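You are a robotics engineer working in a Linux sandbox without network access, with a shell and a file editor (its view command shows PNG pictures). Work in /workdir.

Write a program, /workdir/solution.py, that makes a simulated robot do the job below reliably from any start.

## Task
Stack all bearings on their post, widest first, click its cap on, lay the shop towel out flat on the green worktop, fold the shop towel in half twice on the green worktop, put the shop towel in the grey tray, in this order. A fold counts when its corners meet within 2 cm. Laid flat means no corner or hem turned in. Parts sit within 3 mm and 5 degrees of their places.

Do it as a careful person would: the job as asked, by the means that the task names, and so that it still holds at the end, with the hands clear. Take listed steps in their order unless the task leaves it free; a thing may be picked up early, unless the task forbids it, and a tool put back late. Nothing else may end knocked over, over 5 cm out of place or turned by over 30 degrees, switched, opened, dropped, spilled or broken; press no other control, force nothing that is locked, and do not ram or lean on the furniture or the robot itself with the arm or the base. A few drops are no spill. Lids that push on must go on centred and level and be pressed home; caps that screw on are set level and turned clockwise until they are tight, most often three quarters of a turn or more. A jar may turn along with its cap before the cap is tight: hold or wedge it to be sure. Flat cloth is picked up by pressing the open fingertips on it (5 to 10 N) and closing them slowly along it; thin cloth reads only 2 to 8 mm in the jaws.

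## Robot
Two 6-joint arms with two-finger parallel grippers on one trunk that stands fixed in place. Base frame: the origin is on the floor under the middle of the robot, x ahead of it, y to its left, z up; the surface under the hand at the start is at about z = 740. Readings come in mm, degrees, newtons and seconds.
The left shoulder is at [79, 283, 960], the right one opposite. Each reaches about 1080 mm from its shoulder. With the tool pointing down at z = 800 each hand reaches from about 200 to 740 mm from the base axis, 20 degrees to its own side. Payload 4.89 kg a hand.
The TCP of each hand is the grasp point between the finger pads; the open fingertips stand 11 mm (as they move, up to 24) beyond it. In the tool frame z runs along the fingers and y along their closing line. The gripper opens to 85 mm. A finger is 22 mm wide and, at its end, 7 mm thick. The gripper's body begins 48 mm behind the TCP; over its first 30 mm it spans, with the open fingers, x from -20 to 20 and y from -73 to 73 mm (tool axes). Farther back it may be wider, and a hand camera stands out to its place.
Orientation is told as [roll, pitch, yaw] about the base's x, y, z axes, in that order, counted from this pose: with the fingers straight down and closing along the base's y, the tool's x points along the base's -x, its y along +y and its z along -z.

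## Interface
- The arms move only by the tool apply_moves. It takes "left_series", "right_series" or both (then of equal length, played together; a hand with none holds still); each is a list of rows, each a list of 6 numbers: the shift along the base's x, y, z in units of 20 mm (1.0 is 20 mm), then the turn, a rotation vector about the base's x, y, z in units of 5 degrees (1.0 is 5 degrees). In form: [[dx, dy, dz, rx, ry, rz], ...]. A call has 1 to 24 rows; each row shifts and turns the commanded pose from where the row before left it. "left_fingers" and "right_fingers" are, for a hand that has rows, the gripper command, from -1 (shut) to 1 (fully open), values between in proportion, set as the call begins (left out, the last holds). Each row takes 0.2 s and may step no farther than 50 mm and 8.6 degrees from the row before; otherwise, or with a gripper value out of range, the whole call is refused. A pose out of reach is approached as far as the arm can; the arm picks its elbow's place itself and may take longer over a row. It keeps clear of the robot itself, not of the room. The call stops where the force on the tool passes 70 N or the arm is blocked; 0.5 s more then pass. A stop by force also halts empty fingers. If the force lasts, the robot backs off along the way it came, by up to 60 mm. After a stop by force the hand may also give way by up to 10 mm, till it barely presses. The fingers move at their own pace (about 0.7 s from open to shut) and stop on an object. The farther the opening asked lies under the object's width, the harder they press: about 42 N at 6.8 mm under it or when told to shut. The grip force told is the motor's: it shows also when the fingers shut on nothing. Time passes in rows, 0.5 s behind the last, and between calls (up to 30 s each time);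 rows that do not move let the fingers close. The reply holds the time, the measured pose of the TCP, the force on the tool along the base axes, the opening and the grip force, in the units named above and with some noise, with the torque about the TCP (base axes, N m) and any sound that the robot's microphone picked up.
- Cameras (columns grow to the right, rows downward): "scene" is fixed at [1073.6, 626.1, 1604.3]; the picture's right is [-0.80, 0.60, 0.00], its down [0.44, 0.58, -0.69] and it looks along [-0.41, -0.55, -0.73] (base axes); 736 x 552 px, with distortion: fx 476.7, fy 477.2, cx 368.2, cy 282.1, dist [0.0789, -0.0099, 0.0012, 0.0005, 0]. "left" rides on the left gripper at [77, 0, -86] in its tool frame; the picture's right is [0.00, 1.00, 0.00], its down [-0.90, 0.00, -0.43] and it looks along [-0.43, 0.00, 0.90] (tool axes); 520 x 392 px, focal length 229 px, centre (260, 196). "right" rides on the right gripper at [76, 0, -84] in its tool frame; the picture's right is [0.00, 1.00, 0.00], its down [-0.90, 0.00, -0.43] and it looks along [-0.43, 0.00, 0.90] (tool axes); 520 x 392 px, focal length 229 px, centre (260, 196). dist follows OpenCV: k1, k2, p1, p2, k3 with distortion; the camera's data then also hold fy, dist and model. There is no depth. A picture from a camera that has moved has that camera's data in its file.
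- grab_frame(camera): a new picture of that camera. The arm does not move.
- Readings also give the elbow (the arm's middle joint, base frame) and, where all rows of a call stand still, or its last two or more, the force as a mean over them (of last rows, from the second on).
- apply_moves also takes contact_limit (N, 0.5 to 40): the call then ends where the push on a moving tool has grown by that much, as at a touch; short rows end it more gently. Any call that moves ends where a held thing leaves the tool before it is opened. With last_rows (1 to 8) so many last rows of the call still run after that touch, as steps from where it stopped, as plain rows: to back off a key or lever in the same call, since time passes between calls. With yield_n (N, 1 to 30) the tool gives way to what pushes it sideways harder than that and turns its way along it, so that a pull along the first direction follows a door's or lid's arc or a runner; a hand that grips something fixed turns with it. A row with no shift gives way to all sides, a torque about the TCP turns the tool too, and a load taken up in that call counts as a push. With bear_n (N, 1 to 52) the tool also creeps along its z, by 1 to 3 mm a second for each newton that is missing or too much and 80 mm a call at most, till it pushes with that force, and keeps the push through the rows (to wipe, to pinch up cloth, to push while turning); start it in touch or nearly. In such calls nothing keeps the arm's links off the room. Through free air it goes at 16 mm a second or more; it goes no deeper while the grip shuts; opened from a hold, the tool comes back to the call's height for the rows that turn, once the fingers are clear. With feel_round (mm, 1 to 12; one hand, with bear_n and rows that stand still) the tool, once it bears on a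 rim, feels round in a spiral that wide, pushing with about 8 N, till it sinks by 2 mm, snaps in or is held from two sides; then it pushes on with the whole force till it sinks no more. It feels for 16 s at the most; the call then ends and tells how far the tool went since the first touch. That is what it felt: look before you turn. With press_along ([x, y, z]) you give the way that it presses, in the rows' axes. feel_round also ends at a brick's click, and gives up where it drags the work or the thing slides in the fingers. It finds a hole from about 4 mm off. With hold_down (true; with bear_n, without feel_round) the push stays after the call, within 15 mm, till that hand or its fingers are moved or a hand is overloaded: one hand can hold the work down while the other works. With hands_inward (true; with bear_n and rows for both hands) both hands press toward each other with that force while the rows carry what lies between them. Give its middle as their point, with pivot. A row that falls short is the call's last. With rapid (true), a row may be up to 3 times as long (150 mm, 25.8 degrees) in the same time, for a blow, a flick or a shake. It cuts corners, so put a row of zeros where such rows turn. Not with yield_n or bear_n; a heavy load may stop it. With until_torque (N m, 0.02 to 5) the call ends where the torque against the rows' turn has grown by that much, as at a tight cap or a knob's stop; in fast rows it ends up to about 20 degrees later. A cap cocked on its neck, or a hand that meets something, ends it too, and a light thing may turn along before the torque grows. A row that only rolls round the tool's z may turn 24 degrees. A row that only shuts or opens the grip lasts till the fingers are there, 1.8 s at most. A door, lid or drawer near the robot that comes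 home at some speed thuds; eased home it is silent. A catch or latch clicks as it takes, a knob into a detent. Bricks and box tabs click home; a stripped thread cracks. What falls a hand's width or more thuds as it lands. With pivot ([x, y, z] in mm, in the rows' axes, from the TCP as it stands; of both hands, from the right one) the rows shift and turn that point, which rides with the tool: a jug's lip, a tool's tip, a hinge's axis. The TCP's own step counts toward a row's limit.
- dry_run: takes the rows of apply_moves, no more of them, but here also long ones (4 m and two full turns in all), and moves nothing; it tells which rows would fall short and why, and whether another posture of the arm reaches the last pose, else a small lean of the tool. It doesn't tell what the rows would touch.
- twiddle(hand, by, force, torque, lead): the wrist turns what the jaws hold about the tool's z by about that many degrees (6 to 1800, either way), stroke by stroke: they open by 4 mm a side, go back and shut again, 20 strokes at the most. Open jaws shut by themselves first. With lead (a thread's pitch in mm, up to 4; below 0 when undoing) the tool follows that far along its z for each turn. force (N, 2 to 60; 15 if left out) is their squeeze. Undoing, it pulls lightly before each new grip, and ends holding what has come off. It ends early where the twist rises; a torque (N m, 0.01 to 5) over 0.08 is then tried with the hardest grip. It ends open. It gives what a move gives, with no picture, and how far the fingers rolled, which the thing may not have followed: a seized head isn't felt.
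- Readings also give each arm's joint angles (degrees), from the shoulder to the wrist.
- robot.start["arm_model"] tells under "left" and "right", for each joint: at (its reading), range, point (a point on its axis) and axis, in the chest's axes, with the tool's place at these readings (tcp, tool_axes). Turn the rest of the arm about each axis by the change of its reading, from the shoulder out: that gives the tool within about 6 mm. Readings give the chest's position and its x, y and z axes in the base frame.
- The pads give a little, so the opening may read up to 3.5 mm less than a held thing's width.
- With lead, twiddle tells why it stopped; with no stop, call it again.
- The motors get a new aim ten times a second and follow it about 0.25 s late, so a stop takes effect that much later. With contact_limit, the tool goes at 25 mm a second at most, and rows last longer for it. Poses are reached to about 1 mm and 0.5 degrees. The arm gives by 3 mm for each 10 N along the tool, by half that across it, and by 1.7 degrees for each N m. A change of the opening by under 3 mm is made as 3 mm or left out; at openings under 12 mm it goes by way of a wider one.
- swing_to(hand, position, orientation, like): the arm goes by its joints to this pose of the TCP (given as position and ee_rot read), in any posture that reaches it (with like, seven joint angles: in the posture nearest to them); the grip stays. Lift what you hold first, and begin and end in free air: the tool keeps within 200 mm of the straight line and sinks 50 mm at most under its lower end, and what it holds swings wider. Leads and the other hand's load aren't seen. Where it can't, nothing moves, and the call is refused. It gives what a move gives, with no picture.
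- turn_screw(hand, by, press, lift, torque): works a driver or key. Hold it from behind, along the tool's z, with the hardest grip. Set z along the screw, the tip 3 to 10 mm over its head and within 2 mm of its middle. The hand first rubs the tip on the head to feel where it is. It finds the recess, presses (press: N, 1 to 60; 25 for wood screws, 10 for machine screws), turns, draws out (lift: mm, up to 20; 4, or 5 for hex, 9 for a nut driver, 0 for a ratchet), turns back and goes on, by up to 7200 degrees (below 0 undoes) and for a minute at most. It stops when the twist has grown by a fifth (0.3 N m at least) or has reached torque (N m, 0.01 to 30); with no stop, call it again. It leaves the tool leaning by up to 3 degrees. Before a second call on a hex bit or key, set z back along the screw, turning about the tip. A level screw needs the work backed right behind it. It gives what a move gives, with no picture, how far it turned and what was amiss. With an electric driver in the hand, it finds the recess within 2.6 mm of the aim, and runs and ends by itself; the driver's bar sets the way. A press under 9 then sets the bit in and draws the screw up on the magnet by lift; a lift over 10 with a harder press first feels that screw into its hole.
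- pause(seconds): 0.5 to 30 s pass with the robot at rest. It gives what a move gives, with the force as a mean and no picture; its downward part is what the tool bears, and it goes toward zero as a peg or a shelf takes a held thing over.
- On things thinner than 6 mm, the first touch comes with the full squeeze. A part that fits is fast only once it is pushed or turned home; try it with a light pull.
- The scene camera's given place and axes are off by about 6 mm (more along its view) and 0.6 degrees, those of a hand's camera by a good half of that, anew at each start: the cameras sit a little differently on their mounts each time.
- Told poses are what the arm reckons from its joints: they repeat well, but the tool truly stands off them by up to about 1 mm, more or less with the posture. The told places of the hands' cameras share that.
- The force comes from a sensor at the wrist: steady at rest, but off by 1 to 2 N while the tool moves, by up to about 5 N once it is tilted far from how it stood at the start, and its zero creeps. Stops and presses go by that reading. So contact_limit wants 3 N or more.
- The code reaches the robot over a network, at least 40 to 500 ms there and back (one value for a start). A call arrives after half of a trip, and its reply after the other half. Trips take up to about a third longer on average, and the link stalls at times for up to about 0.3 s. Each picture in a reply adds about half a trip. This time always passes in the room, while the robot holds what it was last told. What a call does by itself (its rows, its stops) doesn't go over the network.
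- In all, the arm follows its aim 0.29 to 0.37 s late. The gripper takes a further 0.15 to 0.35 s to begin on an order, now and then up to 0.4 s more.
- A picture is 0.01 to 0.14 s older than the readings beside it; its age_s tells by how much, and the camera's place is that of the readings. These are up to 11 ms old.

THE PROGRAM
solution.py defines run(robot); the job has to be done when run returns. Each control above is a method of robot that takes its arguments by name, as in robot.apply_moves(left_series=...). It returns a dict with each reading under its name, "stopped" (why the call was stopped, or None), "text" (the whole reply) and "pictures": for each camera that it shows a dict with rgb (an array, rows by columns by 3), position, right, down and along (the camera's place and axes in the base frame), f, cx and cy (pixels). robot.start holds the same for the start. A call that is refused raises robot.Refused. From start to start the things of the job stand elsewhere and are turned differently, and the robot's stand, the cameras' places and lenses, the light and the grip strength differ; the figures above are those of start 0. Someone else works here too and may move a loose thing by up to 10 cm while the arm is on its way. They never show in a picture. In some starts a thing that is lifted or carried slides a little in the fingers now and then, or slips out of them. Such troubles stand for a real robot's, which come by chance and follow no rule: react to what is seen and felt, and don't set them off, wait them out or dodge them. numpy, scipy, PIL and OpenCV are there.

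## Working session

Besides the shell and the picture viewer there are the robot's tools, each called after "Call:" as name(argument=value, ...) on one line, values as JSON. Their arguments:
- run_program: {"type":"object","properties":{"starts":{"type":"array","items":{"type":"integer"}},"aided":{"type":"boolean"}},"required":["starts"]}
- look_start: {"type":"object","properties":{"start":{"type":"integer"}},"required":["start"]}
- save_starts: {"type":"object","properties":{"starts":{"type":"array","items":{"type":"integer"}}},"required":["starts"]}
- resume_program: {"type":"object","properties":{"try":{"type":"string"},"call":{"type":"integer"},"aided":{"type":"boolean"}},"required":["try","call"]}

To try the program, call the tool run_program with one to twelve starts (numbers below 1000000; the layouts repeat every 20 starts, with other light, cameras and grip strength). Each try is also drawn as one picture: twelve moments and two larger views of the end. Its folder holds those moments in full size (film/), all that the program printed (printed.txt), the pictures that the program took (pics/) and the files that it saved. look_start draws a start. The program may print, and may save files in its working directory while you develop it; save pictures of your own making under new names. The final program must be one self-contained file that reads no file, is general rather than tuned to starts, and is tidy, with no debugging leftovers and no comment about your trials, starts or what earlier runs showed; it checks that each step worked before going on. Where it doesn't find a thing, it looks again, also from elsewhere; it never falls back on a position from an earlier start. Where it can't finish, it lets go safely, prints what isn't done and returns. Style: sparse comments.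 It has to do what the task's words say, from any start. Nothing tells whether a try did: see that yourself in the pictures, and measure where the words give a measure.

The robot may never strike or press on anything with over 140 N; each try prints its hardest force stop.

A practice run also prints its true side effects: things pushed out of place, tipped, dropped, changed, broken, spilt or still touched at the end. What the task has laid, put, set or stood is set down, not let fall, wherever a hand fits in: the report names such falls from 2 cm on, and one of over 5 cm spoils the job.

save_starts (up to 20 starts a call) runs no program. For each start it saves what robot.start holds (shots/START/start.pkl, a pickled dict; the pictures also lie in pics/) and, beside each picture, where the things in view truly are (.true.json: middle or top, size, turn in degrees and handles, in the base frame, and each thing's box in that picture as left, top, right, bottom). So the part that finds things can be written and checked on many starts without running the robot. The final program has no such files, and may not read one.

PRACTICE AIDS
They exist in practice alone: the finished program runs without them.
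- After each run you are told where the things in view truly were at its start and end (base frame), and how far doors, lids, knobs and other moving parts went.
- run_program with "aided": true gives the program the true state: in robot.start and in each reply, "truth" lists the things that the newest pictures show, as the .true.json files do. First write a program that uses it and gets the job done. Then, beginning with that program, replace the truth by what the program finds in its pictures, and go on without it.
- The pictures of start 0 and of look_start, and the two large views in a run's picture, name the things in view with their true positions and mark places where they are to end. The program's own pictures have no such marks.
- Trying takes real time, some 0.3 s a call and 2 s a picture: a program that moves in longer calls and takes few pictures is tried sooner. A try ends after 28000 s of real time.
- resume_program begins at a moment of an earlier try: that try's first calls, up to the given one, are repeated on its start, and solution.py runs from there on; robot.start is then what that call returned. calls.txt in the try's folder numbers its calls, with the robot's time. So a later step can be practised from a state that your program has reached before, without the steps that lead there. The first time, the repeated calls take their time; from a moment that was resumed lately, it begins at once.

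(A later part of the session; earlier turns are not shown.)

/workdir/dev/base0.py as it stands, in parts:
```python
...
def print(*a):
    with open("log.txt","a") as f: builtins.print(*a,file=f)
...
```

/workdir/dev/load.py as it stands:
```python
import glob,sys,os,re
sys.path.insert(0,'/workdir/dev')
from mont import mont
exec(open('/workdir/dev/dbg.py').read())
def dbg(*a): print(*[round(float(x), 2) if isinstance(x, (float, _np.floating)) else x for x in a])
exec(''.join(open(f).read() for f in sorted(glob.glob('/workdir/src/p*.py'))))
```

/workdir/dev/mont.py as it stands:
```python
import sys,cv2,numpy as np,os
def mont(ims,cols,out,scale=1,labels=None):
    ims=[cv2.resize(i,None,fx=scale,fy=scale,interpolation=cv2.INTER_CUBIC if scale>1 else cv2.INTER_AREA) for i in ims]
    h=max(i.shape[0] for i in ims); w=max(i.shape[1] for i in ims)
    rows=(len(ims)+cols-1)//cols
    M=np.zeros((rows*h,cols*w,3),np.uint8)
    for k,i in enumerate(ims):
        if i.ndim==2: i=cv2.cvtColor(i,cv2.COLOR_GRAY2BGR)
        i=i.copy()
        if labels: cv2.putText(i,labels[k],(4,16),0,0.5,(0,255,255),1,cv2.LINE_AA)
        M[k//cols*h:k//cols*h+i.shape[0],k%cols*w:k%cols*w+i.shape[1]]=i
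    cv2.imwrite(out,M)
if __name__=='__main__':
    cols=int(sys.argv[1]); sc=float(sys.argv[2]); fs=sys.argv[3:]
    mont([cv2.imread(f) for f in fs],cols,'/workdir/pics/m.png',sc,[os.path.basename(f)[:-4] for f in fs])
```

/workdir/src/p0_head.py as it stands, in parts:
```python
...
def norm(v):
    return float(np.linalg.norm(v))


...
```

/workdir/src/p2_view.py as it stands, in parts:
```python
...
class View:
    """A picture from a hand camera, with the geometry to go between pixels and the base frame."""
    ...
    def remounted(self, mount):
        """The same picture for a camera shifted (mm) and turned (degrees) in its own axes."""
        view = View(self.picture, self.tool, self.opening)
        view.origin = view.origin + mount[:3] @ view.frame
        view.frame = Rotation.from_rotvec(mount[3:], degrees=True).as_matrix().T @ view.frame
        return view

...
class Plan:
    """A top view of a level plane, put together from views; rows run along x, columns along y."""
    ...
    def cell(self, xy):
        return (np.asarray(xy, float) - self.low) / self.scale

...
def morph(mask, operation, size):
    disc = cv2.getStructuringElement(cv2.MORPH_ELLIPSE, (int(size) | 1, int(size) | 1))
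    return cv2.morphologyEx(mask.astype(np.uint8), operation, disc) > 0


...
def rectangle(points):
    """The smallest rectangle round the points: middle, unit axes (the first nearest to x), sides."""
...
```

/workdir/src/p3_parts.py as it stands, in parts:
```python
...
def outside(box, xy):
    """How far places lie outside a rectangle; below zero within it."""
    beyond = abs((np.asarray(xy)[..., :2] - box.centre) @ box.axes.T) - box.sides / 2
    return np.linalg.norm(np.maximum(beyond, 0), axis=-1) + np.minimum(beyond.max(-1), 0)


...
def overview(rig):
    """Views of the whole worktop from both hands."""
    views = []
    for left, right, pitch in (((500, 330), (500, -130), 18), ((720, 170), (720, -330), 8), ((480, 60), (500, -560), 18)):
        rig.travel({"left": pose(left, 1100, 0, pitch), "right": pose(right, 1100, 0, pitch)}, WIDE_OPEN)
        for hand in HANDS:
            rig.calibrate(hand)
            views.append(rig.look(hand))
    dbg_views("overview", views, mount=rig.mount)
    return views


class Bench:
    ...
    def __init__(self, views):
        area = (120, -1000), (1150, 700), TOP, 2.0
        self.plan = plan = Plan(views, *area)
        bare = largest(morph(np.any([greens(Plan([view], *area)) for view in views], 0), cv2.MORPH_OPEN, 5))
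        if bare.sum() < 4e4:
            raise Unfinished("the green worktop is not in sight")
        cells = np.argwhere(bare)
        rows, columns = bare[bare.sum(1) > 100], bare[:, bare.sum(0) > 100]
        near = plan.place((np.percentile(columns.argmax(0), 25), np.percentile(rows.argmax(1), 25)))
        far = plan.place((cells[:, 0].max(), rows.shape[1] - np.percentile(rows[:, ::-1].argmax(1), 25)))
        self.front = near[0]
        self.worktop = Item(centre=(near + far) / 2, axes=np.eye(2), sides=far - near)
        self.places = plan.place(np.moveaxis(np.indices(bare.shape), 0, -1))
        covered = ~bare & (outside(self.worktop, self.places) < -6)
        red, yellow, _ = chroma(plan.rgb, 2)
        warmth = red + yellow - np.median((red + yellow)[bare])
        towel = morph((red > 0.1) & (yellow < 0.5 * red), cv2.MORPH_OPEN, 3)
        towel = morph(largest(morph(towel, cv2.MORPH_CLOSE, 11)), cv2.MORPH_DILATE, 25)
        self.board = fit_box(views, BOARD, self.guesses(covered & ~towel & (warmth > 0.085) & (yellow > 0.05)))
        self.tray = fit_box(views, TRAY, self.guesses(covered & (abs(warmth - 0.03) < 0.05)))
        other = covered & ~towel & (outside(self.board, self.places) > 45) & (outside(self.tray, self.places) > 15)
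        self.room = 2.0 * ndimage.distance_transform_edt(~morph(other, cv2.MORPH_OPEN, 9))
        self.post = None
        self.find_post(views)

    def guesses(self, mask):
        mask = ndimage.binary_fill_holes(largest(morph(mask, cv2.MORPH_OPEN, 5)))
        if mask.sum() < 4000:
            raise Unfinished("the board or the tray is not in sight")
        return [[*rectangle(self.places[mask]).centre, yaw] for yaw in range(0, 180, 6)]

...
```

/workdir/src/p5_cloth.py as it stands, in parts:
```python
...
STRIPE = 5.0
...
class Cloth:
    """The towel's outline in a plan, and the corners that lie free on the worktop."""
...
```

```bash
cd /workdir
cat dev/t_bench.py; ls runs/*/overview_00.pkl | wc -l; python3 - <<'E'
s=open('/workdir/src/p3_parts.py').read()
s=s.replace('''covered = ~bare & (outside(self.worktop, self.places) < -6)''','''covered = ~bare & morph(plan.seen, cv2.MORPH_ERODE, 7) & (outside(self.worktop, self.places) < -6)''')
s=s.replace('''        return [[*rectangle(self.places[mask]).centre, yaw] for yaw in range(0, 180, 6)]''','''        steps = range(-120, 121, 20)
        return np.r_[rectangle(self.places[mask]).centre, 0] + list(itertools.product(steps, steps, range(0, 180, 9)))''')
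open('/workdir/src/p3_parts.py','w').write(s)
E
ls runs/*/overview_00.pkl
```

```text
exec(open('/workdir/dev/load.py').read())
ims=[]
for f in sys.argv[1:]:
    d,T=pickle.load(open(f,'rb')); V=[View(*v).remounted(d.get('mount',{h:np.zeros(6) for h in HANDS})[HANDS[k%2]]) for k,v in enumerate(d['views'])]
    t0=time.time(); b=Bench(V); dt=time.time()-t0
    p=np.array(T['bearing post']['centre'][:2]); W=p+(274,-350); tr=T['grey tray']
    g=blue_disc(Plan(V[::2],b.board.centre-230,b.board.centre+230,763)); P,c=fit_post(V[::2],np.r_[g,763],3)
    print(f[5:16],'front',round(b.front-W[0]+394),'y',b.worktop.centre[1]-W[1],b.worktop.sides,'board',b.board.centre-p-(85,40),round(wrap(b.board.yaw,180),1),'tray',b.tray.centre-tr.get('top',tr.get('centre'))[:2],round(wrap(b.tray.yaw-tr['yaw'],90),1),'post',g-p,P[:2]-p,round(c,2),round(dt,1))
    im=np.clip(b.plan.rgb,0,255).astype('uint8'); im[b.room==0]=(255,0,255)
    for x in (b.board,b.tray,b.worktop): im[abs(outside(x,b.places))<2]=255
    ims.append(im[...,::-1])
mont(ims,4,'pics/m.png',0.45)
31
runs/011_start0/overview_00.pkl
runs/011_start12/overview_00.pkl
runs/011_start16/overview_00.pkl
runs/011_start18/overview_00.pkl
runs/011_start3/overview_00.pkl
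runs/011_start9/overview_00.pkl
runs/012_start9/overview_00.pkl
runs/013_start0/overview_00.pkl
runs/013_start12/overview_00.pkl
runs/013_start16/overview_00.pkl
runs/013_start18/overview_00.pkl
runs/013_start3/overview_00.pkl
runs/013_start9/overview_00.pkl
runs/016_start0/overview_00.pkl
runs/016_start9/overview_00.pkl
runs/017_start10/overview_00.pkl
runs/017_start18/overview_00.pkl
runs/017_start5/overview_00.pkl
runs/021_start0/overview_00.pkl
runs/021_start12/overview_00.pkl
runs/021_start15/overview_00.pkl
runs/021_start16/overview_00.pkl
runs/021_start18/overview_00.pkl
runs/021_start3/overview_00.pkl
runs/021_start7/overview_00.pkl
runs/021_start8/overview_00.pkl
runs/022_start9/overview_00.pkl
runs/023_start9/overview_00.pkl
runs/025_start9/overview_00.pkl
runs/026_start16/overview_00.pkl
runs/027_start16/overview_00.pkl
```

```bash
cd /workdir && python3 dev/t_bench.py runs/021_*/overview_00.pkl runs/017_*/overview_00.pkl runs/016_start9/overview_00.pkl runs/013_start3/overview_00.pkl 2>&1 | grep -v "^   post" | cut -c1-200
```

```text
021_start0/ front -5 y -1.0 [ 750. 1242.] board [-0.6 -0.3] 0.0 tray [ 0.4 -1.7] 0.0 post [ 1.4 -0.3] [ 0.8 -0.4] 0.25 3.4
021_start12 front -5 y -1.0 [ 808. 1238.] board [ 0.  -0.3] 0.0 tray [ 1.4 -0.1] 0.5 post [-2.  -0.3] [ 0.1 -0.4] 0.25 2.4
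021_start15 front -5 y 0.0 [ 800. 1240.] board [0.6 1. ] 0.1 tray [ 0.9 -1.4] 0.4 post [-2.4 -0. ] [0.7 0.5] 0.23 1.7
021_start16 front -7 y 0.0 [ 802. 1240.] board [-0.9  0.4] -0.1 tray [-1.1 -1.3] 0.2 post [-0.9 -2.6] [-2.1  1.4] 0.22 1.8
021_start18 front -7 y 1.0 [ 820. 1242.] board [-0.2  1.2] 0.0 tray [ 1.5 -0.3] -0.4 post [0.8 1.2] [-0.3  1.5] 0.25 1.6
021_start3/ front -5 y -1.0 [ 800. 1242.] board [ 0.4 -1.1] 0.1 tray [ 1.4 -3.5] 0.2 post [ 0.4 -3.1] [ 0.4 -0.9] 0.23 2.4
021_start7/ front -5 y -3.0 [ 800. 1242.] board [ 1.  -0.6] 0.1 tray [ 1.3 -2. ] -0.3 post [ 1.  -2.6] [1.6 0.3] 0.25 2.4
021_start8/ front -7 y 0.0 [ 802. 1240.] board [-1.3 -0.5] -0.1 tray [ 1.4 -1.1] 0.0 post [-1.3  2.5] [-2.1 -0.4] 0.22 2.1
017_start10 front -5 y -2.0 [ 800. 1240.] board [ 0.7 -0.7] 0.1 tray [ 0.3 -2.6] 0.1 post [2.7 0.3] [ 0.7 -0.8] 0.26 2.6
017_start18 front -7 y 1.0 [ 820. 1242.] board [-0.1  1. ] -0.0 tray [ 1.4 -1. ] -0.4 post [0.9 1. ] [-0.3  1.3] 0.25 2.3
017_start5/ front -7 y -1.0 [ 832. 1242.] board [-0.3  0.3] 0.1 tray [-1.5 -1.1] -0.3 post [-1.3  0.3] [-0.3  0.4] 0.24 2.3
016_start9/ front -5 y -2.0 [ 802. 1244.] board [-0.1 -0.5] 0.1 tray [-0.3 -1.3] 0.1 post [-2.1  0.5] [-0.7 -0.6] 0.26 2.7
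013_start3/ front -5 y 0.0 [ 800. 1240.] board [0.4 0.1] 0.1 tray [-1.2 -1.2] 0.1 post [-0.6 -1.9] [-0.8 -0.8] 0.24 2.2
```

View /workdir/pics/m.png

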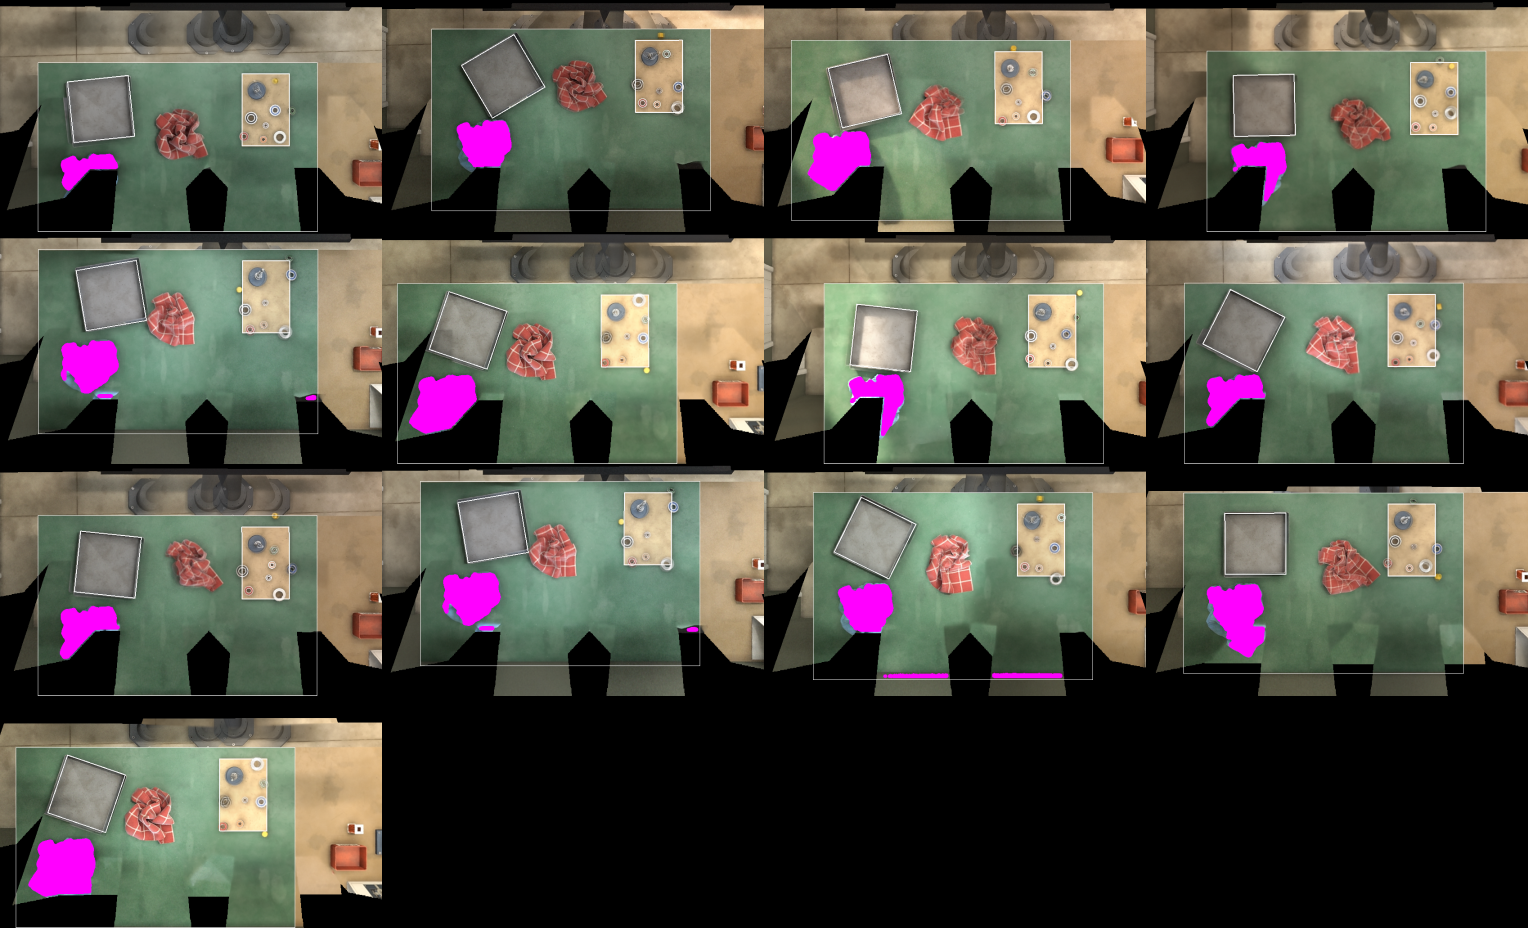

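```bash
cd /workdir && sed -i 's/((720, 170), (720, -330), 8)/((720, 170), (720, -330), -6)/' src/p3_parts.py && cat > dev/t_cq.py <<'E'
exec(open('/workdir/dev/load.py').read())
def plans():
    try: return pickle.load(open('/tmp/plans.pkl','rb'))
    except Exception: pass
    out=[]
    for f in sorted(glob.glob('runs/0*/survey_*.pkl')):
        d,T=pickle.load(open(f,'rb'))
        if 'mount' not in d or 'shop towel' not in T: continue
        t=T['shop towel']
        if t['lies_open']>0.97 and int(f[5:8])!=21: continue
        vs=[v for v in d['views'] if abs(v[1][2]-1090)<3 or abs(v[1][2]-1070)<3][:2]
        if len(vs)<2: continue
        V=[View(*v).remounted(d['mount']['right']) for v in vs]
        x,y=d['spot']; p=Plan(V,(d['front']-20,y-330),(x+380,y+330),742)
        out.append((f,vars(p),t))
    pickle.dump(out,open('/tmp/plans.pkl','wb')); return out
rows=[];ims=[];lab=[]
for f,pv,t in plans():
    p=Plan.__new__(Plan); vars(p).update(pv); c=Cloth(p)
    if not c.found or (c.fill>0.87 and c.cover<0.62): continue
    C=np.array(t['own_corners'])
    for k in c.corners:
        d=np.linalg.norm(C[:,:2]-k.tip,axis=1); i=d.argmin()
        true=d[i]<9+0.4*(C[i,2]-741)
        rows.append((f,true,k.quality,k.kind,i,C[i,2],d[i]))
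        if (true and k.quality<0.4) or (not true and k.quality>0.3):
            u=p.cell(k.tip+28*k.inward).astype(int); im=np.pad(np.clip(p.rgb,0,255).astype('uint8'),((60,60),(60,60),(0,0)))[u[0]:u[0]+120,u[1]:u[1]+120]
            ims.append(cv2.resize(im,None,fx=1.6,fy=1.6)[...,::-1].copy()); lab.append(f"{f[6:8]}s{f[14:16].strip('/')}.{f[-6:-4]} {'T' if true else 'F'}{k.quality:.2f} d{d[i]:.0f}")
q=np.array([r[2] for r in rows]); T=np.array([r[1] for r in rows])
print('n',len(rows),'true',T.sum()); print('true ',np.histogram(q[T],np.arange(-0.2,1,0.1))[0]); print('false',np.histogram(q[~T],np.arange(-0.2,1,0.1))[0])
print('kind', [(sum(1 for r in rows if r[1] and r[2]>0.36 and r[4]==i and r[3]==kk)) for i in range(4) for kk in (0,1)])
print(len(ims)); mont(ims[:60],10,'pics/m.png',1,lab[:60])
E
time python3 dev/t_cq.py
```

```text
n 353 true 193
true  [ 3  3  4  5  8  7  5 30 31 50 46]
false [21 38 19 16 12 12  5  2  2  1  2]
kind [61, 0, 0, 37, 26, 2, 0, 38]
55
real	0m46.092s
user	0m39.939s
sys	0m5.869s
```

View /workdir/pics/m.png

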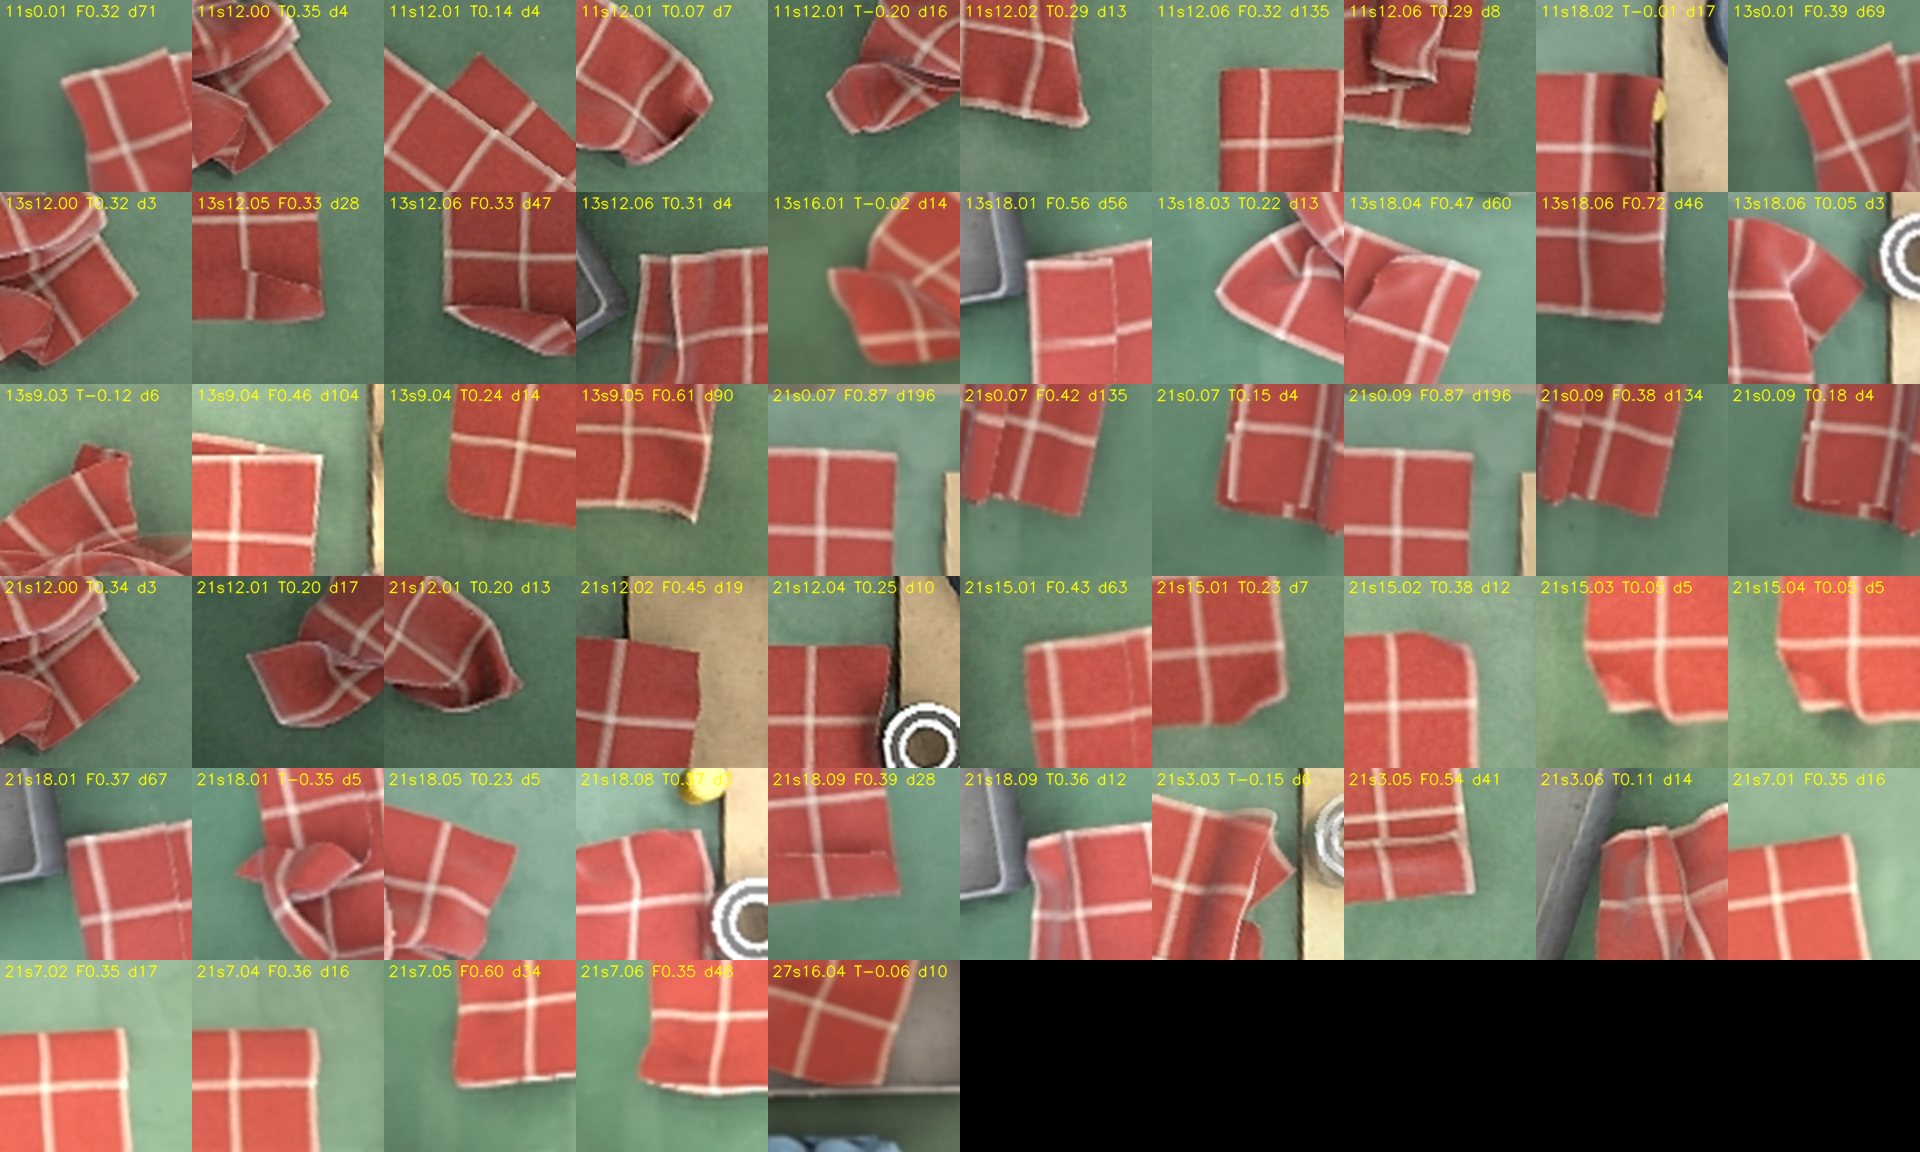

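```bash
cd /workdir && wc -l src/*.py && cat dev/build.sh && cat dev/dbg.py
```

```text
  110 src/p0_head.py
  126 src/p1_rig.py
  188 src/p2_view.py
  292 src/p3_parts.py
  380 src/p4_stack.py
  153 src/p5_cloth.py
  124 src/p6_towel.py
  170 src/p7_flat.py
  151 src/p8_fold.py
 1694 total
#!/bin/bash
# usage: build.sh main.py  (debug build)
cd /workdir; cat dev/dbg.py src/p[0-8]*.py ${1:-src/p9_main.py} > solution.py; python3 -c "import ast;ast.parse(open('solution.py').read())"; date
import builtins, pickle, time
import numpy as _np
_np.set_printoptions(precision=1, suppress=True, linewidth=220)
TRUTH = {}
def dbg(*a):
    with open("log.txt", "a") as f: builtins.print(*[round(float(x), 2) if isinstance(x, (float, _np.floating)) else x for x in a], file=f)
def dbg_if(c, *a):
    if c: dbg(*a)
def dbg_truth(r):
    t = r.get('truth') or []
    if isinstance(t, dict): t = t['things']
    for x in t: TRUTH[x['name']] = x
def dbg_towel(tag=''):
    t = TRUTH.get('shop towel')
    if t: dbg('   TRUE', tag, [[int(v) for v in c] for c in t['own_corners']], t['lies_open'], t['top_z'])
def dbg_move(rig, rows, fingers, options):
    s = rig.state
    dbg('      mv', s['clock'], len(next(iter(rows.values()))), {k[0]: round(float(v)) for k, v in (fingers or {}).items()} or '', {k: v for k, v in options.items() if k != 'rapid'} or '',
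        *[f"|{h[0]} {rig.pose(h)} F{rig.force(h)} o{s[h+'_opening']}/{s[h+'_finger_force']:.0f}" for h in rows], (s['stopped'] or '')[:110], *[f'{k}={v}' for k, v in s.items() if 'sound' in k or 'heard' in k])
_COUNT = {}
def dbg_save(tag, obj):
    _COUNT[tag] = _COUNT.get(tag, -1) + 1
    with open(f'{tag}_{_COUNT[tag]:02d}.pkl', 'wb') as f: pickle.dump((obj, dict(TRUTH)), f)
def dbg_views(tag, views, **extra):
    dbg_save(tag, dict(views=[(v.picture, v.tool, v.opening) for v in views], **extra))
def dbg_image(tag, rgb):
    import cv2
    _COUNT['i' + tag] = _COUNT.get('i' + tag, -1) + 1
    cv2.imwrite(f"{tag}_{_COUNT['i'+tag]:02d}.jpg", _np.clip(rgb, 0, 255).astype('uint8')[..., ::-1])
def draw_cloth(c, marks=(), truth=None):
    import cv2
    v = _np.clip(c.plan.rgb, 0, 255).astype('uint8').copy()
    P = lambda p: tuple(int(round(x)) for x in c.plan.cell(p[:2])[::-1])
    if c.found:
        cv2.polylines(v, [_np.array([P(p) for p in c.edge])], True, (255, 255, 255), 1)
        for k in c.corners:
            cv2.putText(v, f'{k.quality:.2f}/{k.kind}', P(k.tip + (-6, -30)), 0, 0.7, (255, 255, 0) if k.quality > 0.45 else (0, 0, 0), 2)
        cv2.putText(v, f'{c.cover:.2f} {c.box.sides[0]:.0f}x{c.box.sides[1]:.0f}', (5, v.shape[0] - 10), 0, 0.8, (255, 255, 0), 2)
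    t = truth or TRUTH.get('shop towel')
    if t:
        for i, p in enumerate(t['own_corners']): cv2.circle(v, P(p), 7, (0, 255, 255) if i % 2 else (255, 0, 255), 2)
    for p in marks: cv2.circle(v, P(p), 6, (0, 0, 255), -1)
    return v
def dbg_cloth(c, marks=()):
    dbg_image('cloth', draw_cloth(c, marks))
def dbg_peek(rig, tag):
    if 'truth' in rig.robot.start:
        dbg_truth(rig.robot.grab_frame(camera='scene')); dbg_towel(tag)
def dbg_corners(rig, tag):
    if 'truth' in rig.robot.start:
        for cam in ('right', 'left', 'scene'):
            r = rig.robot.grab_frame(camera=cam); dbg_truth(r)
            t = r.get('truth') or []
            if any(x['name'] == 'shop towel' for x in (t['things'] if isinstance(t, dict) else t)): break
        dbg_towel(tag)
        return _np.array(TRUTH['shop towel']['own_corners'])[:, :2]
def dbg_gaps(tag):
    t = TRUTH.get('shop towel')
    if t:
        C = _np.array(t["own_corners"])
        dbg('GAPS', tag, _np.sort([_np.linalg.norm(C[i] - C[j]) for i in range(4) for j in range(i)]).round(), t['lies_open'])
def dbg_fit(tag, f, *a):
    t = TRUTH.get(f.part.name if f.part.name != 'cap' else 'keeper cap')
    c = (f.top + f.foot) / 2
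    dbg('   FIT', tag, f.part.name[:5], 'n%02d' % _COUNT.get('look', -1), c, 'tilt', round(slant(f.normal)), 'score', getattr(f, 'score', 0.0), *(('err', c - t['centre'], 'ttilt', t.get('tilt')) if t else ()), *a)
```

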